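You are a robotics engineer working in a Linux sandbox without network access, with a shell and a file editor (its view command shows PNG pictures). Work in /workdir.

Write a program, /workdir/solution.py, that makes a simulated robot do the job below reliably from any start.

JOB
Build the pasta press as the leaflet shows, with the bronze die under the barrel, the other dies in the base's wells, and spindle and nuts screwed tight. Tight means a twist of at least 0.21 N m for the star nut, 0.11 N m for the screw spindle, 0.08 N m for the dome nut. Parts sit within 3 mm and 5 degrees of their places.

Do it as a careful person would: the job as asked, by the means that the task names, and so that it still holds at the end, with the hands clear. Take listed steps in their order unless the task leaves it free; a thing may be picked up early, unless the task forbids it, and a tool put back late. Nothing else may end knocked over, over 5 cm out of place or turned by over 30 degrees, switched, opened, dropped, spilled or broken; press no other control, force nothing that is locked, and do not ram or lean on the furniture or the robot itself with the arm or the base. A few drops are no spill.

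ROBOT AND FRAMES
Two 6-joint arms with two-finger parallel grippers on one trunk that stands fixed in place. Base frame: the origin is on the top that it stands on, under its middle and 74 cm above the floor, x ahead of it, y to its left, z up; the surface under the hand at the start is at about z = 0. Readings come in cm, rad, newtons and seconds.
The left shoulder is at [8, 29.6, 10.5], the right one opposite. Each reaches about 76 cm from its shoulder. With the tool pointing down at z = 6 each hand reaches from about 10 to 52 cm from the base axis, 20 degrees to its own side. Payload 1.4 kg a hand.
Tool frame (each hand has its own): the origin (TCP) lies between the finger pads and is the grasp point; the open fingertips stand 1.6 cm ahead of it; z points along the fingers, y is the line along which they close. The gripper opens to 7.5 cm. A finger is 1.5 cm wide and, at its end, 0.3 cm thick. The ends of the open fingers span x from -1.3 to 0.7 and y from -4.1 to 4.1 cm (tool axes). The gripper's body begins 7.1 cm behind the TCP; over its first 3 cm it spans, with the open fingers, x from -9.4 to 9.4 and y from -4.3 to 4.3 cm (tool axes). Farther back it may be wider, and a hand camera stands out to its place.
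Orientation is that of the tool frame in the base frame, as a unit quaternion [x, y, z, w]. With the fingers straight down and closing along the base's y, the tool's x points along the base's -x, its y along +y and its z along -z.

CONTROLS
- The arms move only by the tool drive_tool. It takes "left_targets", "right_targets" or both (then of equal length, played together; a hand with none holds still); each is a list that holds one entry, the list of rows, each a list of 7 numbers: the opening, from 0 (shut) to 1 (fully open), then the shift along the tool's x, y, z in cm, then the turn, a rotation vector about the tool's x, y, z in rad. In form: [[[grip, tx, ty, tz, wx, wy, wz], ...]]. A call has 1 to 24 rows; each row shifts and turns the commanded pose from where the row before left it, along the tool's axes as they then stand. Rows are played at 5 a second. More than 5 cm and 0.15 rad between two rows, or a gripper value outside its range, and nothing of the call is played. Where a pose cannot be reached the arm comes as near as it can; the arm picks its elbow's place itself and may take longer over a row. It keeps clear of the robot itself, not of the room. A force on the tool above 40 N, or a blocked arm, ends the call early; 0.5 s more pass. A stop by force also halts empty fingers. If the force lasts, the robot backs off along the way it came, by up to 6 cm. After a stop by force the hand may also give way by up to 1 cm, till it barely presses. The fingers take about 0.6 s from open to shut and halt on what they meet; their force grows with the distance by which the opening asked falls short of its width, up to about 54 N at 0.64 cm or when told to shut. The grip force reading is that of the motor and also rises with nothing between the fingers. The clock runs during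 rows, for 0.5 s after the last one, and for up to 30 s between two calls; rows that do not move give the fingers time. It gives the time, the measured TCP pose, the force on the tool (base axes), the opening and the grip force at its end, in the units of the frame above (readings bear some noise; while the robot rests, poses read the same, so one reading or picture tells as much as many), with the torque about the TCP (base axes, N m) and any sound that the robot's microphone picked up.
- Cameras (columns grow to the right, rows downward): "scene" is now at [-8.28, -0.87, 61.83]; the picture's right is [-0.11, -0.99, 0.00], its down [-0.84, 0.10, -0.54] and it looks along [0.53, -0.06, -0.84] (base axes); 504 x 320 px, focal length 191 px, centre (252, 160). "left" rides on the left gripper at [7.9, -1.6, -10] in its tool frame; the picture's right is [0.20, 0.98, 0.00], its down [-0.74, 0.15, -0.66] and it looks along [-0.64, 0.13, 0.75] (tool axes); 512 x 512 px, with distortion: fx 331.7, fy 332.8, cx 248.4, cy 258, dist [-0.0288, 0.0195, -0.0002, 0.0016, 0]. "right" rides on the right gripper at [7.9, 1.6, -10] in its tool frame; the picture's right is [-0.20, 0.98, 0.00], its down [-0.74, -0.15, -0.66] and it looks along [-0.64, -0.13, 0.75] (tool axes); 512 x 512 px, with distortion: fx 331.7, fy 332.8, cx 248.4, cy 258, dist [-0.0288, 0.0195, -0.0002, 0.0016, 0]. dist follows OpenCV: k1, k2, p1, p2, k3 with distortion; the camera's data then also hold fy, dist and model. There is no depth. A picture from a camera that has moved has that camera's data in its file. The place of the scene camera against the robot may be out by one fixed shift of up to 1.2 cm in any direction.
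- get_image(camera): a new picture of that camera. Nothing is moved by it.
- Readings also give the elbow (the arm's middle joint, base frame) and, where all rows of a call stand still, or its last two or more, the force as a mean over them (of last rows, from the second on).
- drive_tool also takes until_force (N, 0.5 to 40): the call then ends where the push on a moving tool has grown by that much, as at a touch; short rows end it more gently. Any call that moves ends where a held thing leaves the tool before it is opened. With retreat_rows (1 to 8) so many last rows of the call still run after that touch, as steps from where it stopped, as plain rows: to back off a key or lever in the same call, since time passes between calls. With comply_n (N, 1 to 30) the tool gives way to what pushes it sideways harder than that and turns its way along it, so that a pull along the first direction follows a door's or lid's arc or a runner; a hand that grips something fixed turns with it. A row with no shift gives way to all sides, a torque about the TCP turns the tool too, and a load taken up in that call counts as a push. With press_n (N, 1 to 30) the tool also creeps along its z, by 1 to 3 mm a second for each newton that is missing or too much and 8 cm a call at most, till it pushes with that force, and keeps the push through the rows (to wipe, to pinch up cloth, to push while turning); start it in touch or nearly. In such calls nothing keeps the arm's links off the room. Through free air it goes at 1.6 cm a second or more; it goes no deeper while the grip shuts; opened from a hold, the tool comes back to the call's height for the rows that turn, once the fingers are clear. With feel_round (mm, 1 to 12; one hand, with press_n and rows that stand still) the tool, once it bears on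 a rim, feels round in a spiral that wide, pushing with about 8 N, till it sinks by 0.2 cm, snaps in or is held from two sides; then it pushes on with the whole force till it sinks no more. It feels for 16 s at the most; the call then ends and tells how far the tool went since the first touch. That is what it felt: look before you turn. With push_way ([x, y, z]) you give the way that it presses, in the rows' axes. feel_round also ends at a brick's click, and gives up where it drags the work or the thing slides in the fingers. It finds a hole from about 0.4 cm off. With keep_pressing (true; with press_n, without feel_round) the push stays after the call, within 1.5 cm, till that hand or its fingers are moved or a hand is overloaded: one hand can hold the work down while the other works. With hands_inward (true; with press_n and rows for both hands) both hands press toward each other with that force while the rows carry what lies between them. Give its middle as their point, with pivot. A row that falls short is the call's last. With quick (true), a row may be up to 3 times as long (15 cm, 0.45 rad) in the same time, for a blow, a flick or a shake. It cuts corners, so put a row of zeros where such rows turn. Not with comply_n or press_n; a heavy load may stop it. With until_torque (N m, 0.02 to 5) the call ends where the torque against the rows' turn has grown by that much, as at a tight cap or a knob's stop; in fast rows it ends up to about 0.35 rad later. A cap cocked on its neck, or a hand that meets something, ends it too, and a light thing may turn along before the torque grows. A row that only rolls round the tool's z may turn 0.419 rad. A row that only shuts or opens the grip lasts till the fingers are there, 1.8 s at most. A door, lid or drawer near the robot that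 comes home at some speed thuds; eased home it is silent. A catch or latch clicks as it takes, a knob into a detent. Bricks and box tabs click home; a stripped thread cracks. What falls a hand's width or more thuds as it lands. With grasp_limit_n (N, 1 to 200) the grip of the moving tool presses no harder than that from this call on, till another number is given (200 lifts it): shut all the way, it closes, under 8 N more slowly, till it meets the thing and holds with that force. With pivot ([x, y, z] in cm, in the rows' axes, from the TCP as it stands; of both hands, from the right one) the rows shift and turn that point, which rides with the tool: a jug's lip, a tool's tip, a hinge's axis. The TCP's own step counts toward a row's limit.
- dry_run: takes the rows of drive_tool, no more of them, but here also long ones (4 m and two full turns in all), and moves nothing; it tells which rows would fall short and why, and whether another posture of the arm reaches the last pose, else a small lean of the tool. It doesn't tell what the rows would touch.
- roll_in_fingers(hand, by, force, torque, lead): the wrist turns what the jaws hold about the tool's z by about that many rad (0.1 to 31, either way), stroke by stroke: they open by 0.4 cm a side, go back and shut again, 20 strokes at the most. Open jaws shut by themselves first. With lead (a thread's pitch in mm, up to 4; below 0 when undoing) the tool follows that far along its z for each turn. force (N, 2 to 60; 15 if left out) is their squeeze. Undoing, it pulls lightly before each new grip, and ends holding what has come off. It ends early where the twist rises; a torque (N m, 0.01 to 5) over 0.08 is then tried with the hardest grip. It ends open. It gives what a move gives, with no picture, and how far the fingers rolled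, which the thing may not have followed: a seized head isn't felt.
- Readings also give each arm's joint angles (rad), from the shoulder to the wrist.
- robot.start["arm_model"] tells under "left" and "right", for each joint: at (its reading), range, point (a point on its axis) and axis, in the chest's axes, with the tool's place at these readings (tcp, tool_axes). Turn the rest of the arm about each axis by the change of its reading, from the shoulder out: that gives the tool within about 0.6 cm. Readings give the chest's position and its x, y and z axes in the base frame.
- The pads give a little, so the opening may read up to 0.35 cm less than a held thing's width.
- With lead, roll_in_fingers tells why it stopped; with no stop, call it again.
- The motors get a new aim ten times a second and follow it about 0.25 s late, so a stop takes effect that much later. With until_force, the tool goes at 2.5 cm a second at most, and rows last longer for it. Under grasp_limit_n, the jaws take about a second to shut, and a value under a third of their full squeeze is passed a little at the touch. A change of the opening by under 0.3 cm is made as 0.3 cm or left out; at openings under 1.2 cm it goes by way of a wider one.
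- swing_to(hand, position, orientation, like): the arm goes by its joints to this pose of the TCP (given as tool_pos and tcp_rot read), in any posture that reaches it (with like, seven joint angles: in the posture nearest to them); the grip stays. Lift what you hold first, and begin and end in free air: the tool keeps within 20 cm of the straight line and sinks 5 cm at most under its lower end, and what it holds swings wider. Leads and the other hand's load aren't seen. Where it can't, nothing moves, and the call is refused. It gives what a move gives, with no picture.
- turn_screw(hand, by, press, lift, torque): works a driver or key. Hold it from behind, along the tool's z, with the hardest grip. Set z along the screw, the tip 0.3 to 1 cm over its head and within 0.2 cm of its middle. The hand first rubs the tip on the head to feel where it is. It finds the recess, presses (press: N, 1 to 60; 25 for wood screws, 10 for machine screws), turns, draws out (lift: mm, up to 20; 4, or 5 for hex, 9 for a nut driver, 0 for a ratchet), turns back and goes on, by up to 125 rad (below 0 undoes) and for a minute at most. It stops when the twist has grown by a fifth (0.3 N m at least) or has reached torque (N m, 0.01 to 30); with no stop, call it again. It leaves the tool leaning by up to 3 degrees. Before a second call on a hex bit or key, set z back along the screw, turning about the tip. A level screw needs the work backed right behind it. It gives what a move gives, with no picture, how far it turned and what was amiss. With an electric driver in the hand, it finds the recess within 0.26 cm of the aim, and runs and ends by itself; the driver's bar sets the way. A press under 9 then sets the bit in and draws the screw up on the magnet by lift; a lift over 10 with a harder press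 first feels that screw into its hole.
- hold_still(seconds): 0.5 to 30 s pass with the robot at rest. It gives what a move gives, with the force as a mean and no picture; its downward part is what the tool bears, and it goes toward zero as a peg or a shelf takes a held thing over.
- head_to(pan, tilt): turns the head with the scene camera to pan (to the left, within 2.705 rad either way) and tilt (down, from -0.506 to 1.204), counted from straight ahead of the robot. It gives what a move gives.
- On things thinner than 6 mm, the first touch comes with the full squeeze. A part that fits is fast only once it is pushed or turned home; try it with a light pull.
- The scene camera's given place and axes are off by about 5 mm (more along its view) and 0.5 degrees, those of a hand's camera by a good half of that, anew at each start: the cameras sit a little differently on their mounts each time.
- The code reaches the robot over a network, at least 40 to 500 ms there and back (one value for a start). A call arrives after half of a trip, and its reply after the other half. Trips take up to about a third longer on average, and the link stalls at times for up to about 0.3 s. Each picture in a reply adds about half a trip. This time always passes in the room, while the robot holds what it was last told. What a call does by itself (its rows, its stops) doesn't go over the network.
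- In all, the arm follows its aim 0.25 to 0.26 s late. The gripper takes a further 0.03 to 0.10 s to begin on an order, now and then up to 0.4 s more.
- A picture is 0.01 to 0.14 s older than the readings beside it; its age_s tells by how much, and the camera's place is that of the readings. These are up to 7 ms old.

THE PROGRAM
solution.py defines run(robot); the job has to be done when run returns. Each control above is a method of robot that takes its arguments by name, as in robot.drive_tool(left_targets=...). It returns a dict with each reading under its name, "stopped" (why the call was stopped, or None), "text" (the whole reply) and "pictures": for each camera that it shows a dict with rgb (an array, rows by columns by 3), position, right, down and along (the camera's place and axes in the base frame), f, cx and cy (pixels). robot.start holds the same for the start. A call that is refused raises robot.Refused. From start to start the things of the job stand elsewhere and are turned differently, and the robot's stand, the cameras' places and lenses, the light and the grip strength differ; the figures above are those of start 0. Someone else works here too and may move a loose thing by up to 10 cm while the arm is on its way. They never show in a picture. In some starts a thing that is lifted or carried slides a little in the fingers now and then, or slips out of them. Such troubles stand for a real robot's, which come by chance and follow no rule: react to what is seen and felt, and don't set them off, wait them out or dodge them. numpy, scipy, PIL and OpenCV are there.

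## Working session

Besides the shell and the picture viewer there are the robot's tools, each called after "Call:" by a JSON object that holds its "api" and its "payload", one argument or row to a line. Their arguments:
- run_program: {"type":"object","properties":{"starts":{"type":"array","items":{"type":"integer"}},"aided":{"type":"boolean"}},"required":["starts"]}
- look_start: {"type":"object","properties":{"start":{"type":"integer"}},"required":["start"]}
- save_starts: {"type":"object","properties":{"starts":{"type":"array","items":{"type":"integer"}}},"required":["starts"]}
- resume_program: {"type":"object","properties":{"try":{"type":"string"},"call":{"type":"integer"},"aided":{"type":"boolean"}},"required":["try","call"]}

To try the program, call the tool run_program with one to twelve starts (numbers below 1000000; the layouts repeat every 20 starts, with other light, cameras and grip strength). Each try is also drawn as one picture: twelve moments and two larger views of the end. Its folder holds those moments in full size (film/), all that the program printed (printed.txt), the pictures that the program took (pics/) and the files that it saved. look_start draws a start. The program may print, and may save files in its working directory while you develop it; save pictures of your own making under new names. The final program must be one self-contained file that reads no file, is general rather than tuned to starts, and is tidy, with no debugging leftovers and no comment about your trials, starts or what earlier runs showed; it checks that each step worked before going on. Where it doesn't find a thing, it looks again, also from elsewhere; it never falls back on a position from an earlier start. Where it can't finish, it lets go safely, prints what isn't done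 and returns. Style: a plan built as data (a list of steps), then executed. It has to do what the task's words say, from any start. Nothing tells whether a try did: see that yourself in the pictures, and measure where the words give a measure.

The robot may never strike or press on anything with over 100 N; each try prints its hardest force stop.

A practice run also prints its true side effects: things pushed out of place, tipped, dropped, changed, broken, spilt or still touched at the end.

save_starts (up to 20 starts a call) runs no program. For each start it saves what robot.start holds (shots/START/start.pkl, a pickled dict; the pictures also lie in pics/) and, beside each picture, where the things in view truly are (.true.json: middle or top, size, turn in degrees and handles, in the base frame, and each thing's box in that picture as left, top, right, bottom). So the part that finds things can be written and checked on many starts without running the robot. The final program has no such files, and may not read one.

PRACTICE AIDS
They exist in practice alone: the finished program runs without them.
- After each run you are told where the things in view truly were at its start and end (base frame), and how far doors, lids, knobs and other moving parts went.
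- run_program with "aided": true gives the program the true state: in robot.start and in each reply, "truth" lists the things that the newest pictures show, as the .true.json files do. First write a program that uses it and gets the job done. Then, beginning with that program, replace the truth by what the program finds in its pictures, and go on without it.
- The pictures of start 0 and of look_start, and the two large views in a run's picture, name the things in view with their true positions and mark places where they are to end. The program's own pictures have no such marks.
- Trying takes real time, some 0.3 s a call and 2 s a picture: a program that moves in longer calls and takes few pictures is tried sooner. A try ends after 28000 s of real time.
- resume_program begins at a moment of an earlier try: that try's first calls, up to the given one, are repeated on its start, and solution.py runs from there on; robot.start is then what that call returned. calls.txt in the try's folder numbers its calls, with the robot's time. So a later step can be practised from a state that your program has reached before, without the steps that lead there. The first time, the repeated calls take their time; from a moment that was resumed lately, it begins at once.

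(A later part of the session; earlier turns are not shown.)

```bash
cd /workdir; cat src/60_world.py src/75_scout.py
```

```text
# ---------------------------------------------------------------- the table as the robot knows it

# Shares of a thing's edges that show in a picture.
GONE = 0.3         # below this it has left its place
SEEN = 0.42        # above this it is at its place
FOUND = 0.52       # above this it counts as found where a hand searches for it
FOUND_AFAR = 0.67  # the same for the head
CLEAR = 0.75       # above this no better fit is sought

ROOMY = 1.6   # the room that an arm keeps on its way
ORIGIN = np.zeros(3)
RAY = np.array([0, -0.26, 0.966])  # in a hand camera's axes: the middle of what the fingers leave free
PAD = shift(z=0.9)                 # the middle of what the fingers hold, in the tool's frame
SLIDE = np.array([0.4, 0.03, 0.4, 0.01, 0.1, 0.01])  # how far a part may slide in the fingers, about the pad
GRID = np.array([[(x, y, 0.0) for y in np.arange(-72, 73, CELL)] for x in np.arange(-2, 80, CELL)])
CELLS = GRID.reshape(-1, 3)
AHEAD = ring(24)[np.arange(-4, 5)]  # the ways in which the fence closes the table off
BULKY = ('base', 'rack', 'leaflet')  # no hand searches while one of these is unknown

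Trial = namedtuple('Trial', 'jacobian spread fit')


class World:
    """The arms and the things: looking at them, and finding ways between them."""

    def __init__(self, robot):
        self.robot, self.belief = robot, Belief()
        self.arms = [Arm(robot, self.belief, name) for name in SIDES]
        self.head, self.gaze = Frame(self.belief, None, np.eye(4), np.zeros(6)), None
        self.bounds, self.mirages = np.zeros(len(AHEAD)), []
        self.random = np.random.default_rng(0)
        self.inventory = [Thing(self.belief, name) for name in ON_TABLE]
        for name, *place in RACK:
            thing = Thing(self.belief, name)
            thing.put(self.the('rack'), shift(*place), standing(thing.kind, 0.05))
            thing.lost = False
            self.inventory.append(thing)

    def other(self, arm):
        return self.arms[arm is self.arms[0]]

    def the(self, name):
        return next(thing for thing in self.inventory if thing.name == name)

    @property
    def things(self):
        """The things whose places are known."""
        return [thing for thing in self.inventory if not (thing.lost or thing.root.lost)]

    @property
    def missing(self):
        return [thing for thing in self.inventory if thing.lost]

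    def near(self, point, radius):
        return [thing for thing in self.things if norm(thing.middle[:2] - point[:2]) < radius + thing.kind.radius]

    # Looking.

    def look(self, arm):
        """A view from a hand. Its open fingers tell where the camera sits on it."""
        picture = self.robot.get_image(camera=arm.name)['pictures'][arm.name]
        arm.note_pose(camera_pose(picture) @ inv(arm.lens))
        view = View(picture, arm.camera)
        if arm.width > FULL_WIDTH - 0.1 and arm.calibrations < 6:
            noise = np.diag([0.05, 0.05, 0.05, 0.004, 0.004, 0.004]) ** 2
            trial = self.trial(view, arm, arm.finger_edges(), arm.pose[:3, 3], noise,
                               lambda points: np.zeros(len(points), bool))
            arm.calibrations += self.believe(view, trial)
        return view

    def look_down(self, gaze):
        """A view from the head at a pan and a tilt."""
        if gaze != self.gaze:
            self.robot.head_to(pan=gaze[0], tilt=gaze[1])
        picture = self.robot.get_image(camera='scene')['pictures']['scene']
        if gaze != self.gaze:
            self.head.put(None, camera_pose(picture), [0.6, 0.6, 0.8, 0.008, 0.008, 0.008])
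        self.gaze = gaze
        return View(picture, self.head)

    def trial(self, view, frame, shape, pivot, noise, hidden):
        """The best fit of a shape to a view that the belief allows."""
        jacobian = frame.jacobian(pivot) - view.camera.jacobian(pivot)
        spread = self.belief.spread(jacobian, noise)
        fit = Match(view, shape, frame.pose, spread, pivot, hidden).best()
        return Trial(jacobian, spread, fit._replace(share=0.0) if fit.count and fit.z @ fit.z > 40 else fit)

    def believe(self, view, trial):
        """Corrects the belief by a fit, if enough of the shape showed."""
        if trial.fit.count < 20 or trial.fit.share <= SEEN:
            return False
        self.belief.update(*trial)
        view.pose = view.camera.pose
        return True

    def slack(self, thing):
        """How a thing may have moved unnoticed: in the fingers, on the table or on another thing."""
        if thing.parent in self.arms:
            return lever(inv(thing.relative) @ PAD, ORIGIN) @ np.diag(SLIDE)
        if thing.parent is None:
            return standing(thing.kind, 0.6, 0.08, 0)
        return np.diag([0.25, 0.25, 0.4, 0.05, 0.05, 0.05])

    def observe(self, view, thing, suspect=False):
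        """Fits a thing to a view; tells what share of its edges showed, or None if it is out of sight.

        A suspect, and a big thing that fits badly, may also have moved by its slack.
        """
        ray = thing.middle - view.eye
        noise = np.diag([0.02, 0.02, 0.02, 0.004, 0.004, 0.004]) ** 2
        noise[:3, :3] += np.outer(ray, ray) * 0.006 ** 2
        shape, hidden = thing.kind.lines or thing.kind.shape, self.cover(view.eye, [thing])
        trial = self.trial(view, thing, shape, thing.middle, noise, hidden)
        doubted = trial.fit.share < (CLEAR if suspect else 0.5 * (thing.parent is None and trial.fit.count > 80))
        if doubted and trial.fit.count >= 20:
            slack = self.slack(thing)
            moved = lever(thing.pose, thing.middle) @ slack
            wide = self.trial(view, thing, shape, thing.middle, noise + moved @ moved.T, hidden)
            if wide.fit.share > max(trial.fit.share + 0.07, 0.5) and wide.fit.count > 0.7 * trial.fit.count:
                log('   slack', thing.name, trial.fit.share, wide.fit.share)  # DEBUG
                thing.loosen(slack)
                trial = wide
        self.believe(view, trial)
        return trial.fit.share if trial.fit.count >= (12 if view.camera is self.head else 20) else None

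    def study(self, view, things, suspect=None):
        """Observes things, the biggest first and the suspect last; tells the shares by thing."""
        things = sorted(things, key=lambda thing: (thing is suspect, thing.name == 'leaflet', -thing.kind.radius))
        return {thing: self.observe(view, thing, thing is suspect) for thing in things}

    # Finding.

    def free_cells(self):
        return self.obstacles().gaps(np.insert(CELLS + [0, 0, 0.5], 3, 0, 1)).min(0) > 0.3

    def open_cells(self, view):
        """Which cells of the table a view shows, with no known thing on them."""
        shown = self.free_cells() & view.covers(view.project(CELLS))
        shown[shown] = ~self.cover(view.eye, [])(CELLS[shown] + [0, 0, 0.7])
        return shown

    def forget(self, thing):
        """Gives a thing up for lost. From afar, it is not believed to be at the same place again."""
        log('forget', thing.name)  # DEBUG
        thing.lost = True
        if thing.name not in BULKY:
            self.mirages.append((thing.name, thing.pose[:2, 3]))

    def review(self, view):
        """Checks all things against a view, and searches it for the missing ones."""
        afar = view.camera is self.head
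        for thing, share in self.study(view, self.things).items():
            checked = thing.parent is None and thing.name != 'leaflet' and (afar or thing.name not in BULKY)
            if checked and share is not None and share < (SEEN if afar else GONE):
                self.forget(thing)
        for thing in self.missing:
            if thing.parent and not afar and (self.observe(view, thing, suspect=True) or 0) > FOUND:
                thing.lost = False
        for size in sorted({thing.kind.size for thing in self.missing}, reverse=True):
            self.find(view, [thing for thing in self.missing if thing.kind.size == size], FOUND_AFAR if afar else FOUND)
        self.enclose()

    def find(self, view, things, least):
        """Searches the open table for things that might be taken for each other."""
        cells = CELLS[self.open_cells(view)]
        kinds = {thing.name: thing for thing in things if len(cells) > 8}
        options = [option for thing in kinds.values() for option in self.options(view, thing, cells)]
        for merit, name, T in sorted(options, key=lambda option: -option[0]):
            log('      option', name, merit, T[:2, 3], yaw_of(T))  # DEBUG
            thing = next((thing for thing in things if thing.name == name and thing.lost), None)
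            mirage = view.camera is self.head and any(seen == name and norm(T[:2, 3] - place) < 1.5
                                                      for seen, place in self.mirages)
            if thing and merit > least and not mirage and self.obstacles().gaps(np.array([[*T[:2, 3], 0.5, 1.2]])).min() > 0:
                log('found', name, merit, T[:2, 3], yaw_of(T))  # DEBUG
                thing.put(None, T, standing(thing.kind, 1.0))
                thing.lost = False
                self.observe(view, thing)

    def options(self, view, thing, cells):
        """Merit, name and pose for some places where a view may show a thing, with all that it bears."""
        kind, hidden = thing.kind, self.cover(view.eye, [])
        shape = list(kind.lines or kind.shape)
        for load in self.inventory:
            if load.root is thing and not load.lost:
                x, y, z = (inv(thing.pose) @ load.pose)[:3, 3]
                shape += [s._replace(x=s.x + x, y=s.y + y, z0=s.z0 + z, z1=s.z1 + z) for s in load.kind.shape]
        step = CELL / (4 if kind.radius < 6 else 2 if kind.radius < 20 else 1)
        spread = np.eye(6)[:, [0, 1, 5]] * [step, step, step / kind.radius * (kind.fold > 0)]
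        for T, cost in islice(sightings(view, kind, shape, cells, step), 5):
            fit = Match(view, shape, T, spread, T[:3, 3], hidden).best()
            if fit.count >= 12:
                T = nudge(T, spread @ fit.z, T[:3, 3])
                yield fit.share - cost - 0.4 * hidden(apply(T, kind.core)).mean(), thing.name, T

    def enclose(self):
        """Widens the fence ahead of the robot, which keeps the arms near the things and so off the room's walls."""
        for arm in self.arms:
            self.bounds = np.maximum(self.bounds, (arm.body(arm.rest, FULL_WIDTH).links[:, :3] @ AHEAD.T).max(0) + 8)
        for thing in self.things:
            if thing.parent is None and thing.name != 'leaflet':
                self.bounds = np.maximum(self.bounds, (apply(thing.pose, thing.kind.skin) @ AHEAD.T).max(0) + 12)

    def doubt(self, thing, other):
        """The standard deviations of a thing's pose against another's."""
        jacobian = thing.jacobian(thing.pose[:3, 3]) - other.jacobian(thing.pose[:3, 3])
        return np.sqrt(np.diag(jacobian @ self.belief.covariance @ jacobian.T))

    def cover(self, eye, spared, arms=None):
        """A test of which points the arms, and all things but the spared ones, hide from an eye."""
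        blocks = [(inv(thing.pose), thing.kind, thing.middle) for thing in self.things if thing not in spared]

        def hidden(points):
            result = np.any([hides(s, points, eye) for s in STAND], 0)
            for arm in self.arms if arms is None else arms:
                result |= arm.hides(points, eye)
            ways = points - eye
            for to_local, kind, middle in blocks:
                part = np.clip(ways @ (middle - eye) / (ways ** 2).sum(1), 0, 1)
                close = norm(eye + part[:, None] * ways - middle) < np.hypot(kind.radius, kind.height / 2)
                if close.any():
                    local, seen_from = apply(to_local, points[close]), apply(to_local, eye)
                    result[close] |= np.any([hides(s, local, seen_from) for s in kind.shape if s.form != 'mark'], 0)
            return result
        return hidden

    # Keeping clear.

    def obstacles(self, spared=()):
        """The robot's fixed parts, the fence, and all things that are neither held nor spared."""
        placed = [(thing.pose, thing.kind.shape) for thing in self.things
                  if thing not in spared and thing.parent not in self.arms] + [(np.eye(4), STAND)]
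        placed += [(upright(yaw=np.arctan2(y, x)), [box(20, 200, 0, 200, x=bound + 20)])
                   for (x, y, _), bound in zip(AHEAD, self.bounds) if bound]
        return Obstacles([(T, s) for T, shape in placed for s in shape if s.form != 'mark'])

    def apart(self, arm, q, other_q):
        """The room between the two arms."""
        return arm.body(q, FULL_WIDTH).apart(self.other(arm).body(other_q, FULL_WIDTH))

    def travel(self, arm, goal, width=None):
        """Moves an arm to joint readings by a free way, the slower the less room there is.

        Once the hand is out in the open, its fingers go to width.
        """
        obstacles, other = self.obstacles(), self.other(arm).body(self.other(arm).q, FULL_WIDTH)

        def room_for(opening):
            def room(q):
                body = arm.body(q, opening)
                return min(body.gaps(obstacles).min(), body.apart(other), body.elbow_room)
            return room

        tight, room = room_for(arm.width), room_for(width or arm.width)
        way_out, way_in = self.exit(arm, arm.goal, tight), self.exit(arm, goal, room)
        if room(way_out[-1]) < ROOMY - 0.3:
            way_out += self.exit(arm, way_out[-1], room)
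        waypoints = self.route(arm, way_out[-1], way_in[-1], room)
        arm.trim = np.zeros(6)
        if arm.adrift:
            arm.follow(arm.paced(way_out, lambda q: 1.0))
            arm.realign()
            way_out = way_out[-1:]
        path = arm.paced(way_out[1:] + waypoints + way_in[-2::-1], lambda q: np.clip(0.6 + 1.5 * tight(q), 0.8, 5.5))
        out = np.argmin(sweep(path - way_out[-1]))
        arm.follow(path, [arm.grip] * out + [width / FULL_WIDTH if width else arm.grip] * (len(path) - out))
        miss = twist(inv(arm.chain(goal)[0]) @ arm.pose)  # DEBUG
        log('   travel', arm.name, miss)  # DEBUG

    def exit(self, arm, q, room):
        """The best straight way from joint readings, upward or backward, to where there is room."""
        T, first, best = arm.chain(q)[0], room(q), (-np.inf, [q])
        for up, back, lean in ((1, 0, 0), (0, 1, 0), (0.6, 0.6, 0), (1, 0, 0.03), (-0.3, 1.1, 0), (0.3, 0.8, -0.03)):
            way, gaps = [q], [first]
            while gaps[-1] < ROOMY and len(way) < 16 and gaps[-1] > min(first, 0.6) - 0.25:
                size = len(way)
                step = arm.solve(shift(z=up * size) @ T @ pose(ry(lean * size), (0, 0, -back * size)))
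                if step is None:
                    break
                way.append(step)
                gaps.append(room(step))
            merit = 3 * min(gaps) + min(gaps[-1], ROOMY) - 0.06 * len(way)
            best = max(best, (merit, way), key=lambda option: option[0])
        return best[1]

    def route(self, arm, start, goal, room):
        """The waypoints after start, from a roadmap whose edges are checked as they are needed."""
        margin = min(ROOMY - 0.3, room(start) - 0.15, room(goal) - 0.15)

        def free(a, b):
            length, done = sweep(b - a), 0.0
            while done < length:
                spare = room(a + (b - a) * done / length) - margin
                if spare < 0:
                    return False
                done += max(spare, 1.0)
            return True

        if margin > -0.3 and free(start, goal):
            return [goal]
        nodes, checked = [start, goal], {}
        for _ in range(5 if margin > -0.3 else 0):
            nodes += [q for q in self.samples(arm, start, goal) if q is not None and room(q) > margin + 0.5]
            lengths = sweep(np.array(nodes)[:, None] - nodes) + 6
            for (i, j), is_free in checked.items():
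                lengths[i, j] = lengths[j, i] = lengths[i, j] * is_free
            for _ in range(60):
                before, path = dijkstra(lengths, indices=1, return_predecessors=True)[1], [0]
                while before[path[-1]] >= 0:
                    path.append(before[path[-1]])
                if path[-1] != 1:
                    break
                for i, j in zip(path, path[1:]):
                    if (i, j) not in checked:
                        checked[i, j] = free(nodes[i], nodes[j])
                    if not checked[i, j]:
                        lengths[i, j] = lengths[j, i] = 0
                        break
                else:
                    return [nodes[i] for i in path[1:]]
        raise Blocked(f'no free way for the {arm.name} arm')

    def samples(self, arm, start, goal):
        """Joint readings above and behind both ends of a way, and round about between them."""
        for q in (start, goal):
            T = arm.chain(q)[0]
            for size in (4, 8, 13, 20):
                up, back = self.random.uniform(0, size, 2)
                yield arm.solve(shift(z=up) @ T @ pose(ry(self.random.uniform(0, 0.035 * size)), (0, 0, -back)))
                near = q + self.random.normal([0, -1, 0, -1, 0, 0], 1) * 0.015 * size
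                yield near if leeway(near) > 0.05 else None
        for _ in range(14):
            q = self.random.dirichlet([1, 1, 0.6]) @ np.array([start, goal, arm.rest])
            q += self.random.normal([0, -0.2, 0, -0.15, 0, 0], 0.22)
            yield q if leeway(q) > 0.05 else None

    # Choosing where to look from.

    def viewpoints(self, arm, point, ranges):
        """Joint readings and camera places that put a point in the free part of a hand's picture."""
        lens, (x, y, _) = arm.camera.relative, point - arm.foot[:3, 3]
        for azimuth, tilt, roll, range_ in self.random.uniform([-120, -15, -1.25, ranges[0]], [120, 70, 1.25, ranges[1]],
                                                               (2500, 4)):
            R = aim(ORIGIN, np.degrees(np.arctan2(y, x)) + azimuth, tilt)[:3, :3] @ rz(roll ** 3)
            eye = point - range_ * R @ lens[:3, :3] @ RAY
            q = arm.solve(pose(R, eye - R @ lens[:3, 3]))
            if leeway(q) > 0.08 and eye[2] > point[2]:
                yield q, eye

    def vantage(self, arm, points, ranges, merit, spared=(), busy=(), blocked=None):
        """The joint readings from which a hand sees points best, by merit(eye).

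        It keeps clear of the other arm at all readings in busy; blocked(eye) tells what that arm will hide.
        """
        options = [(merit(eye) * np.exp(-sweep(q - arm.goal) / 600), q, eye)
                   for q, eye in self.viewpoints(arm, points.mean(0), ranges)]
        obstacles, best, best_q = self.obstacles(), 0.0, None
        others = [self.other(arm).body(q, FULL_WIDTH) for q in busy]
        for worth, q, eye in sorted(options, key=lambda option: -option[0]):
            if worth <= best:
                break
            body = arm.body(q, FULL_WIDTH)
            if min([body.elbow_room, body.gaps(obstacles).min()] + [body.apart(other) for other in others]) > 2:
                hidden = self.cover(eye, spared, [])(points) | arm.hides(points, eye, q)
                worth *= 1 - (hidden | (blocked(eye) if blocked else False)).mean()
                if worth > best:
                    best, best_q = worth, q
        if best_q is None:
            raise Blocked(f'no place for the {arm.name} hand to look from')
        return best_q


# ---------------------------------------------------------------- getting about and finding things

GAZES = ((0.0, 1.03), (0.45, 0.95), (-0.45, 0.95), (0.0, 0.8))  # pans and tilts of the head
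SEARCH_VIEWS = 12


class Scout:
    """Brings the arms from place to place and keeps track of the things."""

    def __init__(self, robot):
        self.world = World(robot)

    def park(self, arm):
        self.world.travel(arm, arm.rest)

    def go(self, arm, goal, busy=(), width=None):
        """Brings an arm to joint readings; the other arm makes way for them, and for those in busy."""
        world, other = self.world, self.world.other(arm)
        if any(world.apart(arm, q, other.q) < ROOMY for q in [goal, *busy]):
            self.park(other)
        try:
            world.travel(arm, goal, width)
        except Blocked:
            self.park(other)
            world.travel(arm, goal, width)

    def glance(self, arms, thing):
        """Looks at a thing and its neighbours from these hands; tells the best share of each that is in sight."""
        world, shares = self.world, {}
        for arm in arms:
            for other, share in world.study(world.look(arm), world.near(thing.middle, 9), thing).items():
                if share is not None:
                    shares[other] = max(share, shares.get(other, 0))
        return shares

    def inspect(self, arms, thing):
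        """A glance that makes sure that the thing, and what stands on the table round it, are at their places."""
        for other, share in self.glance(arms, thing).items():
            if share < (SEEN if other is thing else GONE * (other.parent is None)) and other.name != 'leaflet':
                if other.name not in BULKY and other.parent not in self.world.arms:
                    self.world.forget(other)
                raise Trouble(f'the {other.name} is not where it should be')

    def overview(self):
        """Parks the arms and goes over the table with the head. Tells which cells it has seen."""
        world, seen = self.world, False
        for arm in world.arms:
            self.go(arm, arm.rest)
        for gaze in GAZES:
            view = world.look_down(gaze)
            world.review(view)
            seen = seen | world.open_cells(view)
            if not any(world.the(name).lost for name in BULKY):
                break
        if world.the('base').lost or world.the('rack').lost:
            raise Trouble('the base or the rack is nowhere to be seen')
        return seen

    def peer(self, point, arms):
        """Goes over the table round a point with the first of these hands that can. Tells which cells it has seen."""
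        world, points = self.world, point + np.vstack([7 * ring(8), ORIGIN])
        for arm in arms:
            try:
                goal = world.vantage(arm, points, (24, 42), lambda eye: (eye - point)[2] / norm(eye - point) ** 1.5,
                                     [thing for thing in world.near(point, 0) if thing.name != 'leaflet'], [world.other(arm).q])
                self.go(arm, goal)
            except Blocked:
                continue
            view = world.look(arm)
            world.review(view)
            return world.open_cells(view)
        return False

    def search(self):
        """Looks for all that is missing: where it was last, then where it has been looked for least."""
        world = self.world
        hope = np.where(self.overview(), 0.1, 1.0) * np.exp(-(norm(CELLS - world.the('base').middle) / 45) ** 2)
        clues = [thing for thing in world.missing if thing.pose[:2, 3].any()]
        for thing in clues:
            hope *= 1 + 30 * np.exp(-(norm(CELLS - thing.middle) / 14) ** 2)
        for _ in range(SEARCH_VIEWS):
            if all(thing.name == 'leaflet' for thing in world.missing):
                return
            hope *= world.free_cells()
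            likeliest = np.argmax(cv2.GaussianBlur(hope.reshape(GRID.shape[:2]), (0, 0), 3).ravel() * (hope > 0))
            point = clues.pop().middle if clues else CELLS[likeliest]
            log('search', [thing.name for thing in world.missing], point)  # DEBUG
            seen = self.peer(point, sorted(world.arms, key=lambda arm: norm(arm.foot[:3, 3] - point)))
            hope *= np.where(seen, 0.1, 1.0) * np.where(norm(CELLS - point) < 7, 0.3, 1.0)

    def survey(self):
        """Finds the things. Looking at some of them from each hand also tells the errors of that arm."""
        world = self.world
        for arm in world.arms:
            arm.rise()
        self.overview()
        for arm in world.arms:
            things = [thing for thing in world.things if thing.parent is None and thing.name != 'leaflet']
            base = world.the('base').pose[:3, 3]
            outermost = min(things, key=lambda thing: arm.side * thing.middle[1]).pose[:3, 3]
            for point in np.linspace(outermost, base, 3):
                self.peer(point, [arm])
            self.park(arm)
        if world.missing:
            self.search()
```

```bash
cd /workdir; cat src/80_job.py; cat dev/oracle.py
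```

```text
# ---------------------------------------------------------------- handling the parts

HOVER = 0.5  # how far above its entry a part is lined up
SLIP = np.array([0.12, 0.02, 0.12, 0.004, 0.03, 0.004])  # how a part may sit in the fingers, about the pad
AIMS = [ORIGIN, ORIGIN, *0.11 * ring(5)[[0, 2, 4, 1, 3]]]  # at which a part is tried, from the middle of its entry


class Fitter(Scout):
    """Takes parts and puts them in their places."""

    def __init__(self, robot):
        super().__init__(robot)
        self.planner = Planner(self.world)
        self.grasp = None  # by which a part is held

    def seat(self, step, turn=0.0, height=0.0):
        """The pose of a part at a height above its seat."""
        return self.world.the(step.onto).pose @ shift(*step.seat) @ upright(z=height, yaw=turn)

    def miss(self, step, thing):
        """How far a part is from its seat: sideways, in height, and in tilt."""
        T = inv(self.seat(step)) @ thing.pose
        return norm(T[:2, 3]), T[2, 3], norm(T[:2, 2])

    def height(self, step, thing):
        return self.miss(step, thing)[1]

    def tool(self, step, height, offset=ORIGIN):
        """The pose of the tool that holds its part at a height above the seat."""
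        return shift(*offset) @ self.seat(step, self.grasp.turn, height) @ inv(self.grasp.arm.load.relative)

    # Taking and letting go.

    def hover(self, thing, grasp):
        """Brings the open hand over a thing and looks. Tells whether the grasp can still be had."""
        arm, heights, width = grasp.arm, (0, lift_for(thing)), opening(thing.kind, 0.8)
        low, high = (arm.reach(shift(z=height) @ thing.pose @ grasp.hold) for height in heights)
        self.go(arm, high, [low], width)
        thing.loosen(standing(thing.kind, 0.1, 0.02, 0))
        self.inspect([arm], thing)
        return self.planner.strain(arm, thing.pose @ grasp.hold, heights, width, self.world.obstacles([thing])) < np.inf

    def take(self, thing, grasp):
        """Comes down on a thing and shuts the fingers. From then on it rides with the hand, midway between them."""
        arm = grasp.arm

        def tool(height):
            return shift(z=height) @ thing.pose @ grasp.hold
        arm.slide(tool(lift_for(thing) - 1))
        arm.slide(tool(1.0))
        self.inspect([arm], thing)
        arm.approach(tool(0), [0.2, 0.2, 0.12])
        arm.set_width(0)
        log('gripped', arm.width, 'off', twist(inv(tool(0)) @ arm.pose))  # DEBUG
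        if abs(arm.width - thing.kind.width) > 0.6:
            self.world.forget(thing)
            raise Trouble(f'the fingers missed the {thing.name}')
        relative = inv(arm.pose) @ thing.pose
        thing.home = thing.parent, thing.relative
        thing.put(arm, shift(y=-(relative @ grasp.hold @ PAD)[1, 3]) @ relative, np.zeros(6))
        arm.load, self.grasp = thing, grasp
        self.doubt_hold(SLIP + [0, 0.03, 0, 0.01, 0, 0.01])

    def doubt_hold(self, spread=SLIP):
        thing = self.grasp.arm.load
        thing.loosen(lever(inv(thing.relative) @ PAD, ORIGIN) @ np.diag(spread))

    def let_go(self, parent, relative, spread):
        arm, thing = self.grasp.arm, self.grasp.arm.load
        thing.put(parent, relative, spread)
        arm.load = self.grasp = None
        arm.set_width(opening(thing.kind, 0.4))

    def set_down(self, spot):
        """Stands the held thing on the table."""
        arm, thing = self.grasp.arm, self.grasp.arm.load

        def tool(height):
            return shift(z=height) @ spot @ inv(thing.relative)
        self.go(arm, arm.reach(tool(3)), [arm.reach(tool(0))])
        self.doubt_hold()
        self.glance([arm], thing)
        arm.slide(tool(0.8))
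        arm.slide(tool(-0.1), step=0.3)
        self.let_go(None, upright(*thing.pose[:2, 3], 0, yaw_of(thing.pose)), standing(thing.kind, 0.2, 0.05))
        self.inspect([arm], thing)

    def candidates(self, step):
        """The parts that a step may use: one that is at the press already, or else the loose ones."""
        loose = [thing for thing in self.world.things if thing.name == step.part and not thing.mounted]
        return [thing for thing in loose if thing.root.name == 'base'] or loose

    def fetch(self, step):
        """Ends with a part of this step in a hand that can put it in place."""
        for _ in range(6):
            thing, grasp, spot = self.planner.choose(step, self.candidates(step), self.seat(step))
            log('grasp', grasp.arm.name, grasp.cost, np.degrees(np.arccos(-grasp.hold[2, 2])), spot is not None)  # DEBUG
            if not self.hover(thing, grasp):
                continue
            lift, at_press = lift_for(thing), thing.root.name == 'base'
            self.take(thing, grasp)
            if not at_press:
                grasp.arm.move(z=lift, step=0.8)
            if spot is None:
                return
            self.set_down(spot @ upright(yaw=grasp.turn))
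        raise Trouble(f'no hand gets hold of the {step.part}')

    # Fitting.

    def post_watcher(self, step, readings):
        """Brings the other hand to where it sees the part and its entry from the side. Returns the hands that look."""
        world, arm = self.world, self.grasp.arm
        watcher, skin = world.other(arm), arm.load.kind.skin[arm.load.kind.skin[:, 2] < 2.5]
        points = apply(self.seat(step, self.grasp.turn, step.entry + HOVER),
                       np.concatenate([skin, skin[skin[:, 2] < 0.1] - [0, 0, HOVER + 0.3]]))
        middle = points.mean(0)
        own = (arm.chain(readings[0])[0] @ arm.camera.relative)[:3, 3] - middle

        def merit(eye):
            ray = eye - middle
            across = norm(np.cross(own / norm(own), ray / norm(ray)))
            return across ** 2 / norm(ray) * np.exp(-3 * (ray[2] / norm(ray) - 0.35) ** 2)
        try:
            goal = world.vantage(watcher, points, (18, 30), merit, [arm.load, world.the(step.onto)], readings + [arm.q],
                                 lambda eye: arm.hides(points, eye, readings[0]))
            world.travel(watcher, goal, FULL_WIDTH)
        except Blocked:
            log('no watcher')  # DEBUG
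            return [arm]
        return [arm, watcher]

    def line_up(self, step, eyes, offset):
        """Brings the held part to just above its entry."""
        arm, thing, height = self.grasp.arm, self.grasp.arm.load, step.entry + HOVER
        self.doubt_hold()
        self.inspect(eyes, thing)
        for _ in range(3):
            arm.approach(self.tool(step, height, offset), [0.08, 0.08, 0.2])
            self.inspect(eyes, thing)
            miss = twist(inv(shift(*offset) @ self.seat(step, self.grasp.turn, height)) @ thing.pose)
            log('miss', miss, 'sd', self.world.doubt(thing, self.world.the(step.onto)))  # DEBUG
            if norm(miss[:2]) < 0.1 and norm(miss[3:5]) < 0.02 and (thing.kind.fold != 2 or abs(miss[5]) < 0.01):
                break

    def guided(self, step):
        """Whether the held part has gone onto or into its guide. If it only stands on it, it is lifted off."""
        arm, thing = self.grasp.arm, self.grasp.arm.load
        aside, height, _ = self.miss(step, thing)
        if aside > 1.5 or height > step.entry + HOVER:
            return False
        if height < max(step.entry - 0.55, 0.2):
            return True
        arm.move(z=step.entry + HOVER + 0.3 - (inv(self.seat(step)) @ arm.chain(arm.goal)[0] @ thing.relative)[2, 3])
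        log('lifted', self.height(step, thing) - step.entry)  # DEBUG
        return step.pitch > 0 and self.height(step, thing) < step.entry + 0.2  # a thread that has taken holds it back

    def present(self, step):
        """Carries the held part to its entry and starts it there. Returns the hands that look at it."""
        arm, thing, turn = self.grasp.arm, self.grasp.arm.load, self.grasp.turn
        busy = [arm.reach(self.tool(step, height)) for height in step.heights[::-1]]
        if step.pitch:
            busy += [arm.solve(self.seat(step, turn - size, step.short) @ inv(thing.relative)) for size in (0.5, 1.0)]
        busy = [q for q in busy if q is not None]
        self.go(arm, busy[0], busy)
        eyes = self.post_watcher(step, busy)
        depth = max(step.entry - 0.9, step.short - 0.3)
        for offset in AIMS:
            self.line_up(step, eyes, offset)
            arm.move(z=depth - self.height(step, thing), step=0.25)
            log('in', self.height(step, thing) - depth)  # DEBUG
            if self.height(step, thing) > max(depth + 0.25, step.short + 0.1):
                arm.wiggle(0.25)
                log('wiggled', self.height(step, thing) - depth)  # DEBUG
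            self.doubt_hold()
            self.inspect(eyes, thing)
            log('seen', twist(inv(self.seat(step, turn, depth)) @ thing.pose))  # DEBUG
            if self.guided(step):
                return eyes
        raise Trouble(f'the {thing.name} does not go in')

    def lower(self, step):
        """Slides the held part down its guide, to where it is let go or its thread takes."""
        arm, thing = self.grasp.arm, self.grasp.arm.load
        aside, height, _ = self.miss(step, thing)
        if height > step.short + 0.8:
            arm.slide(self.tool(step, step.short + 0.5), step=0.6, until_force=15)
        elif aside > 0.13 and not step.pitch:
            arm.approach(self.tool(step, max(step.short, 0.25)), [0.08, 0.08, 0.2])
        if self.height(step, thing) > step.short - 0.1:
            arm.slide(self.tool(step, step.short - 0.25), step=0.3)
        if self.height(step, thing) > step.short + 0.4:
            arm.wiggle(0.2)
        log('down', twist(inv(self.seat(step, self.grasp.turn, step.short)) @ thing.pose))  # DEBUG
        if self.height(step, thing) > step.short + 0.7:
            raise Trouble(f'the {thing.name} sticks on its way down')

    def seated(self, step, thing):
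        aside, height, tilt = self.miss(step, thing)
        return aside < 0.27 and abs(height) < 0.3 and tilt < 0.075

    def mount(self, step, thing):
        """Notes that a part is in its place for good."""
        place = inv(self.world.the(step.onto).pose) @ thing.pose
        thing.put(self.world.the(step.onto), upright(*place[:2, 3], step.seat[2], yaw_of(place)),
                  standing(thing.kind, 0.04, 0.005))
        thing.mounted = True
        self.world.the('base').loosen(standing(KINDS['base'], 0.03, 0.003, 0))

    def bring(self, step):
        """Ends with a part held at the end of its guide. Returns the hands that look at it."""
        if not self.grasp:
            self.fetch(step)
        eyes = [self.grasp.arm] if self.guided(step) else self.present(step)
        self.lower(step)
        return eyes

    def insert(self, step):
        """Does a step without a thread."""
        placed = [thing for thing in self.candidates(step) if not self.grasp and self.seated(step, thing)]
        if not placed:
            eyes = self.bring(step)
            placed = [self.grasp.arm.load]
            self.let_go(self.world.the(step.onto), shift(*step.seat) @ upright(yaw=self.grasp.turn),
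                        [0.1, 0.1, 0.2, 0.02, 0.02, 0.01])
            self.inspect(eyes, placed[0])
            log('check', np.array(self.miss(step, placed[0])))  # DEBUG
            if not self.seated(step, placed[0]):
                raise Trouble(f'the {step.part} does not sit right')
        self.mount(step, placed[0])


# ---------------------------------------------------------------- screwing

RUN_UP = 0.06          # by which a hand swings back past the start of a stroke
BRISK, GENTLE = 0.2, 0.07  # turns for each row


def eased(count):
    """Shares of a way, up to 1, for a move that takes count rows at full speed, but starts and ends gently."""
    steps = np.array([0.5] + [1] * int(count) + [0.5])
    return np.cumsum(steps) / steps.sum()


class Screwer(Fitter):
    """Turns threaded parts by strokes: the whole hand swings round the thread's axis."""

    def arc(self, step, stroke, height, turns):
        """The joint readings for some turns of a stroke."""
        return [stroke.arm.reach(self.seat(step, turn, height) @ stroke.hold) for turn in turns]

    def turned(self, step, stroke):
        """How far the hand has come in a stroke."""
        middle = self.seat(step, stroke.start - stroke.size / 2)
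        return stroke.size / 2 - yaw_of(inv(middle) @ stroke.arm.pose @ inv(stroke.hold))

    def twist_felt(self, step, arm):
        """The twist about the thread's axis as last read, with the arm's own friction."""
        return arm.torque[2] + np.cross((arm.pose - self.seat(step))[:3, 3] / 100, arm.force)[2]

    def swing_back(self, step, stroke, height):
        """Swings the open fingers back past the start of a stroke and up to it, so that the arm has no slack."""
        arm, size = stroke.arm, self.turned(step, stroke) + RUN_UP
        turns = np.append(RUN_UP - size * (1 - eased(abs(size) / BRISK)), RUN_UP * np.array([1, 0.5, 0, 0]))
        path = [arm.goal] + self.arc(step, stroke, height, stroke.start + turns)
        arm.follow(path, [opening(KINDS[step.part], TURNING) / FULL_WIDTH] * len(path), quick=True)
        arm.trim = arm.trim + 0.6 * (arm.goal - arm.q)

    def twist_on(self, step, stroke, height, brisk):
        """Turns the part in the fingers through a stroke. Tells whether its twist ended that."""
        turns = stroke.start - stroke.size * eased(stroke.size / (BRISK if brisk else GENTLE))
        try:
            stroke.arm.follow(self.arc(step, stroke, height, turns), quick=brisk,
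                              until_torque=step.tight + (0.25 if brisk else 0.12))
        except Halted:
            return True
        return False

    def tighten(self, step, stroke, height, idle):
        """Turns on by little steps till the twist is well over tight. Tells whether it came to that."""
        done = self.turned(step, stroke)
        for turn in stroke.start - np.arange(done + 0.02, min(done + 0.4, stroke.size + 0.05), 0.02):
            stroke.arm.follow(self.arc(step, stroke, height, [turn] * 3))
            log('   more', np.degrees(self.turned(step, stroke) - done), self.twist_felt(step, stroke.arm), idle)  # DEBUG
            if self.twist_felt(step, stroke.arm) > idle + 1.7 * step.tight + 0.08:
                return True
        return False

    def start_thread(self, step):
        """Sets a part on its thread and turns it as far as the hand that has brought it can. Returns part and hand."""
        eyes = self.bring(step)
        arm, thing = self.grasp.arm, self.grasp.arm.load
        height = min(self.height(step, thing), step.short)
        stroke = Stroke(arm, inv(thing.relative), self.grasp.turn, min(self.grasp.swing, 1.0))
        self.twist_on(step, stroke, height - 0.25, brisk=False)
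        self.let_go(self.world.the(step.onto), shift(*step.seat) @ upright(z=height, yaw=stroke.start - self.turned(step, stroke)),
                    [0.05, 0.05, 0.2, 0.02, 0.02, 0.1])
        self.inspect(eyes, thing)
        log('started', np.array(self.miss(step, thing)))  # DEBUG
        return thing, arm

    def screw(self, step):
        """Does a step with a thread."""
        thing, arm = self.start_thread(step)
        height = reckoned = min(self.height(step, thing), step.short)
        stroke = self.planner.stroke(thing, self.seat(step), (0, height), arm)
        arm, frictions = stroke.arm, [0.12]
        log('stroke', arm.name, np.degrees(np.arccos(-stroke.hold[2, 2])), np.degrees(stroke.size))  # DEBUG
        busy = self.arc(step, stroke, height, stroke.start - np.linspace(0, stroke.size, 6))
        self.go(arm, busy[0], busy, opening(thing.kind, TURNING))
        for count in range(int((step.short / step.pitch + 3) * 2 * np.pi / stroke.size)):
            if count % 4 == 0:
                thing.loosen(standing(thing.kind, 0.01, 0.5, 0.12))
                self.glance([arm], thing)
                height = np.clip(self.height(step, thing), 0, step.short)
            self.swing_back(step, stroke, height)
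            arm.follow([arm.goal], [0.0])
            if abs(arm.width - thing.kind.width) > 0.7:
                self.world.forget(thing)
                raise Trouble(f'the fingers missed the {thing.name}')
            stopped = self.twist_on(step, stroke, height, brisk=min(height, reckoned) > 1.3 * step.pitch + 0.06)
            sunk = step.pitch * self.turned(step, stroke) / (2 * np.pi)
            height, reckoned = max(height - sunk, 0), reckoned - sunk
            log('   turned', count, stopped, np.degrees(self.turned(step, stroke)), height, reckoned, self.twist_felt(step, arm))  # DEBUG
            if not stopped:
                frictions.append(self.twist_felt(step, arm))
            elif self.tighten(step, stroke, height, np.clip(np.median(frictions), 0.08, 0.25)):
                break
        else:
            raise Trouble(f'the {thing.name} does not get tight')
        arm.set_width(opening(thing.kind, TURNING))
        thing.loosen(standing(thing.kind, 0.01, 0.5, 0.2))
        self.glance([arm], thing)
        log('check', np.array(self.miss(step, thing)))  # DEBUG
        if self.height(step, thing) > 0.45:
            raise Trouble(f'the {thing.name} binds before it is down')
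        self.mount(step, thing)


# ---------------------------------------------------------------- the whole job

TRIES = 6


class Job(Screwer):
    """Carries out steps, and sets right what goes wrong in them."""

    def do(self, step):
        for failures in range(TRIES):
            try:
                if failures:
                    self.recover(step, failures)
                return self.screw(step) if step.pitch else self.insert(step)
            except (Trouble, self.world.robot.Refused) as trouble:
                print(f'{step.part}: {trouble}')
                log('TROUBLE', trouble)  # DEBUG
        raise Trouble(f'the {step.part} failed {TRIES} times')

    def free_fingers(self, step):
        """Opens fingers that are shut on nothing or on a part of the press, and takes note of a part that has fallen."""
        if self.grasp:
            arm, thing = self.grasp.arm, self.grasp.arm.load
            arm.set_width(0)
            if arm.width < thing.kind.width - 0.7:
                self.let_go(*self.landing(step, thing), standing(thing.kind, 0.2))
                thing.lost = True
        for arm in self.world.arms:
            if arm.grip == 0 and not arm.load:
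                arm.set_width(min(arm.width + 1.6, FULL_WIDTH))

    def landing(self, step, thing):
        """The parent and the pose that a part most likely has once it has fallen from where it was held."""
        parent, relative = thing.home
        if self.miss(step, thing)[0] < 0.6:
            return self.world.the(step.onto), shift(*step.seat) @ upright(z=step.short * (step.pitch > 0), yaw=self.grasp.turn)
        if parent and norm((parent.pose @ relative - thing.pose)[:2, 3]) < 2:
            return parent, relative
        return None, upright(*thing.pose[:2, 3], 0, yaw_of(thing.pose))

    def recover(self, step, failures):
        """Makes ready for another try: looks at everything anew, and gives up a hold that has not served."""
        self.free_fingers(step)
        if self.grasp and self.guided(step):
            return
        self.search()
        if self.grasp and failures > 1 and self.grasp.arm.load.kind.stands:
            self.set_down(self.planner.spot_for(self.grasp.arm))

    def withdraw(self, step):
        """Lets go of whatever is held and takes the hands away."""
        self.free_fingers(step)
        if self.grasp and self.guided(step):
            self.let_go(*self.landing(step, self.grasp.arm.load), np.zeros(6))
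        elif self.grasp:
            self.set_down(self.planner.spot_for(self.grasp.arm))
        for arm in self.world.arms:
            self.go(arm, arm.rest)


def run(robot):
    job, done = Job(robot), 0
    try:
        job.survey()
        for step in PLAN:
            log('STEP', done, step.part)  # DEBUG
            job.do(step)
            done += 1
        print('The press is built.')
    except (Trouble, robot.Refused) as trouble:
        print(f'Stopped, as {trouble}. Not done:', ', '.join(step.part for step in PLAN[done:]))
    try:
        job.withdraw(PLAN[min(done, len(PLAN) - 1)])
    except (Trouble, robot.Refused) as trouble:
        print(f'The hands are not clear, as {trouble}.')
"""kinematic stand-in with perfect vision: runs the whole logic offline. usage: oracle.py "[layouts]" [events] """
import sys,pickle,copy,time,traceback; sys.path.insert(0,'/workdir/dev')
import press
from press import *
np.set_printoptions(precision=2,suppress=True,linewidth=170)
class Obj:
    def __init__(s,name,T): s.name,s.T,s.kind,s.thread,s.home=name,T,KINDS[name],None,T
class Oracle:
    class Refused(Exception): pass
    def __init__(s,n,events={}):
        s.start=pickle.load(open(f'/workdir/shots/{n}/start.pkl','rb')); s.t=0; s.n=0; s.pics=0; s.events=dict(events); s.slow=0
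        s.objs=[Obj(k,T) for k,T in pickle.load(open(f'/workdir/dev/layouts/full{n}.pkl','rb'))]
        s.objs+=[Obj(k,s.the('rack').T@shift(*p)) for k,*p in RACK]
        s.T={h:pose(Rotation.from_quat(s.start[h+'_tcp_rot']).as_matrix(),s.start[h+'_tool_pos']) for h in SIDES}; s.w={h:7.5 for h in SIDES}
        s.q={h:joints_for(SIDES[h],s.T[h]) for h in SIDES}; s.held={h:None for h in SIDES}; s.tq={h:0 for h in SIDES}
        s.wall=upright(yaw=np.radians(40))@shift(80) if n in(0,11) else shift(90); s.hits={}; s.travelling=False; s.k=-1; s.gaze=None
    def the(s,name): return next(o for o in s.objs if o.name==name)
    def arm(s,h): return s.job.world.arms[h=='right']
    def seat(s): st=PLAN[s.k]; return s.the(st.onto).T@shift(*st.seat)
    def reply(s,stopped=None):
        r={'stopped':stopped,'t':s.t}; s.n+=1; s.t+=.3
        for h in SIDES:
            T=chain(SIDES[h],s.q[h])[0]
            r[h+'_tcp_rot']=Rotation.from_matrix(T[:3,:3]).as_quat(); r[h+'_tool_pos']=T[:3,3]; r[h+'_grip_width']=s.w[h]
            r[h+'_force']=[0,0,0]; r[h+'_wrist_torque']=[0,0,.1+s.tq[h]]
        return r
    def drop(s,h,aside=0):
        o=s.held[h][0]; s.held[h]=None; s.tq[h]=0; st=PLAN[s.k]; M=inv(s.seat())@o.T
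        if o.thread is not None: return
        if norm(M[:2,3])<.5 and M[2,3]<st.entry+.2: o.T=s.seat()@upright(z=st.short*(st.pitch>0),yaw=yaw_of(M))
        elif norm((o.T-o.home)[:2,3])<1 and not aside: o.T=o.home
        else:
            ob=Obstacles([(p.T,x) for p in s.objs if p is not o for x in p.kind.shape if x.form!='mark']+[(np.eye(4),x) for x in STAND]); p=o.T[:2,3]; rng=np.random.default_rng(0); r=0
            while ob.gaps(np.array([[*p,.5,o.kind.radius]])).min()<(2 if aside else 0): r+=.2; p=o.T[:2,3]+rng.normal(0,r,2)
            o.T=upright(*p,0,yaw_of(o.T))
    def step(s,h,width):
        arm=s.arm(h); q=joints_for(SIDES[h],s.T[h]); lag,droop=friction(SIDES[h],q); q=q+droop; s.q[h]=np.clip(s.q[h],q-lag,q+lag)
        T=arm.chain(s.q[h])[0]
        if s.held[h] and width>s.held[h][0].kind.width: s.drop(h)
        if not s.held[h] and width==0:
            pad=(T@PAD)[:3,3]
            for o in s.objs:
                l=apply(inv(o.T),pad)
                if o.kind.width and abs(l[2]-(hold_for(o.kind,40,o.kind.grips[0])@PAD)[2,3])<.6 and any(norm(l[:2]-np.array(g[:2])*k)<.7 for g in o.kind.grips for k in BOTH) and s.w[h]>o.kind.width-.2: s.held[h]=[o,inv(T)@o.T]; break
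        s.w[h]=width
        if s.held[h]:
            o,rel=s.held[h]; s.w[h]=o.kind.width-.05; st=PLAN[s.k]; M=inv(s.seat())@T@rel; z=M[2,3]
            if o.thread is not None:
                o.thread+=np.angle(np.exp(1j*(yaw_of(T@rel)-yaw_of(o.T))))*st.pitch/2/np.pi; z=max(o.thread,0); s.tq[h]=max(-o.thread,0)/st.pitch*2*np.pi*1.7; o.tq=max(getattr(o,'tq',0),s.tq[h]); s.slow+=.2
            elif norm(M[:2,3])<.5 and z<st.short*(st.pitch>0):
                z=st.short*(st.pitch>0); o.thread=z if st.pitch else None
            if z!=M[2,3]:
                T=shift(z=z-M[2,3])@T; q=arm.solve(T); s.q[h]=s.q[h] if q is None else q
            o.T=T@rel
        if s.travelling:
            o=s.held[h] and s.held[h][0]; placed=[(p.name,p.T,x) for p in s.objs if p is not o for x in p.kind.shape if x.form!='mark']+[('wall',s.wall,box(20,200,0,200))]
            g=arm.body(s.q[h],s.w[h]).gaps(Obstacles([p[1:] for p in placed])); k=np.argmin(g)
            if g[k]<-.15: key=(s.k,h,placed[k-1][0] if k else 'table'); s.hits[key]=min(s.hits.get(key,0),round(float(g[k]),1))
    def drive_tool(s,**k):
        for h in SIDES:
            rows=k.get(h+'_targets',[[]])[0]; assert len(rows)<=24; t0=s.tq[h]; f=3 if k.get('quick') else 1
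            for row in rows:
                assert norm(np.array(row[1:4]))<=5*f and norm(np.array(row[4:]))<=.15*f and 0<=row[0]<=1
                s.T[h]=s.T[h]@pose(Rotation.from_rotvec(row[4:]).as_matrix(),row[1:4]); s.t+=.2; s.step(h,row[0]*7.5); stop=None
                if s.tq[h]-t0>k.get('until_torque',9): stop='torque'
                ev=s.events.get(s.k)
                if s.held[h] and ev and ev[0]=='drop':
                    s.events[s.k]=('drop',ev[1]-1)
                    if ev[1]<=0: s.drop(h,1); s.w[h]=0; del s.events[s.k]; stop='the held thing left the tool'
                if stop: s.T[h]=chain(SIDES[h],s.q[h])[0]; s.t+=.5; return s.reply(stop)
        s.t+=.5; return s.reply()
    def swing_to(s,hand,position,orientation,like):
        s.T[hand]=pose(Rotation.from_quat(orientation).as_matrix(),position); s.t+=1; return s.reply()
    def head_to(s,pan,tilt): s.gaze=(pan,tilt); return s.reply()
    def get_image(s,camera):
        p=dict(s.start['pictures'][camera]); T=camera_pose(p); s.pics+=1; s.n+=1; s.t+=.3
        if camera=='scene': p0,t0=s.start['head pan, tilt']; T=pose(rz(s.gaze[0])@ry(s.gaze[1]-t0)@rz(-p0)@T[:3,:3],T[:3,3])
        else: T=chain(SIDES[camera],s.q[camera])[0]@s.arm(camera).lens
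        p['right'],p['down'],p['along'],p['position']=T[:3].T
        return {'pictures':{camera:p}}
O=[None]
def observe(w,view,thing,suspect=False):
    m=Match(view,thing.kind.lines or thing.kind.shape,thing.pose,np.zeros((6,1)),thing.middle,w.cover(view.eye,[thing]))
    if len(m.edges(np.zeros(1))[0])<(12 if view.camera is w.head else 20): return None
    o=min((o for o in O[0].objs if o.name==thing.name),key=lambda o:norm((o.T-thing.pose)[:3,3]))
    if norm((o.T-thing.pose)[:3,3])>1.5: return .1
    T=o.T if thing.kind.fold else o.T@upright(yaw=yaw_of(inv(o.T)@thing.pose))
    thing.relative=T if thing.parent is None else inv(thing.parent.pose)@T
    return .85
def options(w,view,thing,cells):
    for o in O[0].objs:
        if o.name==thing.name and o.T[2,3]<.2 and norm(cells-o.T[:3,3]).min()<1.5: yield .9,o.name,o.T
View._map_edges=lambda s:None; World.observe=observe; World.options=options; World.trial=lambda *a:Trial(None,None,NO_FIT)
_travel=World.travel; _rise=Arm.rise; _init=Job.__init__; _do=Job.do; _hover=Fitter.hover
def watched(f):
    def g(*a,**k):
        O[0].travelling=True
        try: return f(*a,**k)
        finally: O[0].travelling=False
    return g
World.travel=watched(_travel); Arm.rise=watched(_rise)
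def init(j,robot): _init(j,robot); robot.job=j
def do(j,step): O[0].k+=1; return _do(j,step)
def hover(j,thing,grasp):
    s=O[0]; ev=s.events.get(s.k)
    if ev and ev[0]=='move':
        del s.events[s.k]; name=ev[1] or thing.root.name; o=min((o for o in s.objs if o.name==name),key=lambda o:norm((o.T-thing.pose)[:3,3])); rng=np.random.default_rng(s.k)
        group=[p for p in s.objs if p is o or p.T[2,3]>.5 and name in('rack','base') and norm((p.T-o.T)[:2,3])<11]
        ob=Obstacles([(p.T,x) for p in s.objs if p not in group for x in p.kind.shape if x.form!='mark']+[(np.eye(4),x) for x in STAND])
        for _ in range(200):
            d=shift(*(rz(rng.uniform(0,7))[:,0]*rng.uniform(4,10)))
            if ob.gaps(np.insert(apply(d@o.T,o.kind.skin),3,0,1)).min()>2.5: break
        else: d=np.eye(4)
        for p in group: p.T=d@p.T; p.home=d@p.home
    return _hover(j,thing,grasp)
Job.__init__=init; Job.do=do; Fitter.hover=hover
if __name__=='__main__':
  for n in eval(sys.argv[1]):
    s=O[0]=Oracle(n,eval(sys.argv[2]) if len(sys.argv)>2 else {}); f=open(f'/workdir/tmp/w/oracle{n}.txt','w'); notes=[]; t0=time.process_time()
    def log(*a):
        print(s.n,f'{s.t:.0f} cpu {time.process_time()-t0:.0f}',*a,file=f,flush=True)
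        if a[0] in('TROUBLE','no watcher'): notes.append(f'{s.k}: {a[-1]}')
        if a[0]=='grasp' and (a[4] or a[2]>4): notes.append(f'{s.k}: {"staged" if a[4] else ""} {a[2]:.1f}')
        if a[0]=='stroke': notes.append(f'{a[1][0]}{a[3]:.0f}')
        if a[0]=='search': notes.append('s')
    press.log=log; press.print=lambda *a:notes.append(' '.join(map(str,a))[:70]) if 'Stopped' in a[0] or 'clear' in a[0] else None
    try: run(s)
    except Exception: notes.append(traceback.format_exc()[-700:])
    print(n,f'sim {s.t:.0f} (gripped {s.slow:.0f}) calls {s.n} pics {s.pics} cpu {time.process_time()-t0:.0f}',notes,s.hits,[round(o.tq,2) for o in s.objs if hasattr(o,'tq')],flush=True)
```

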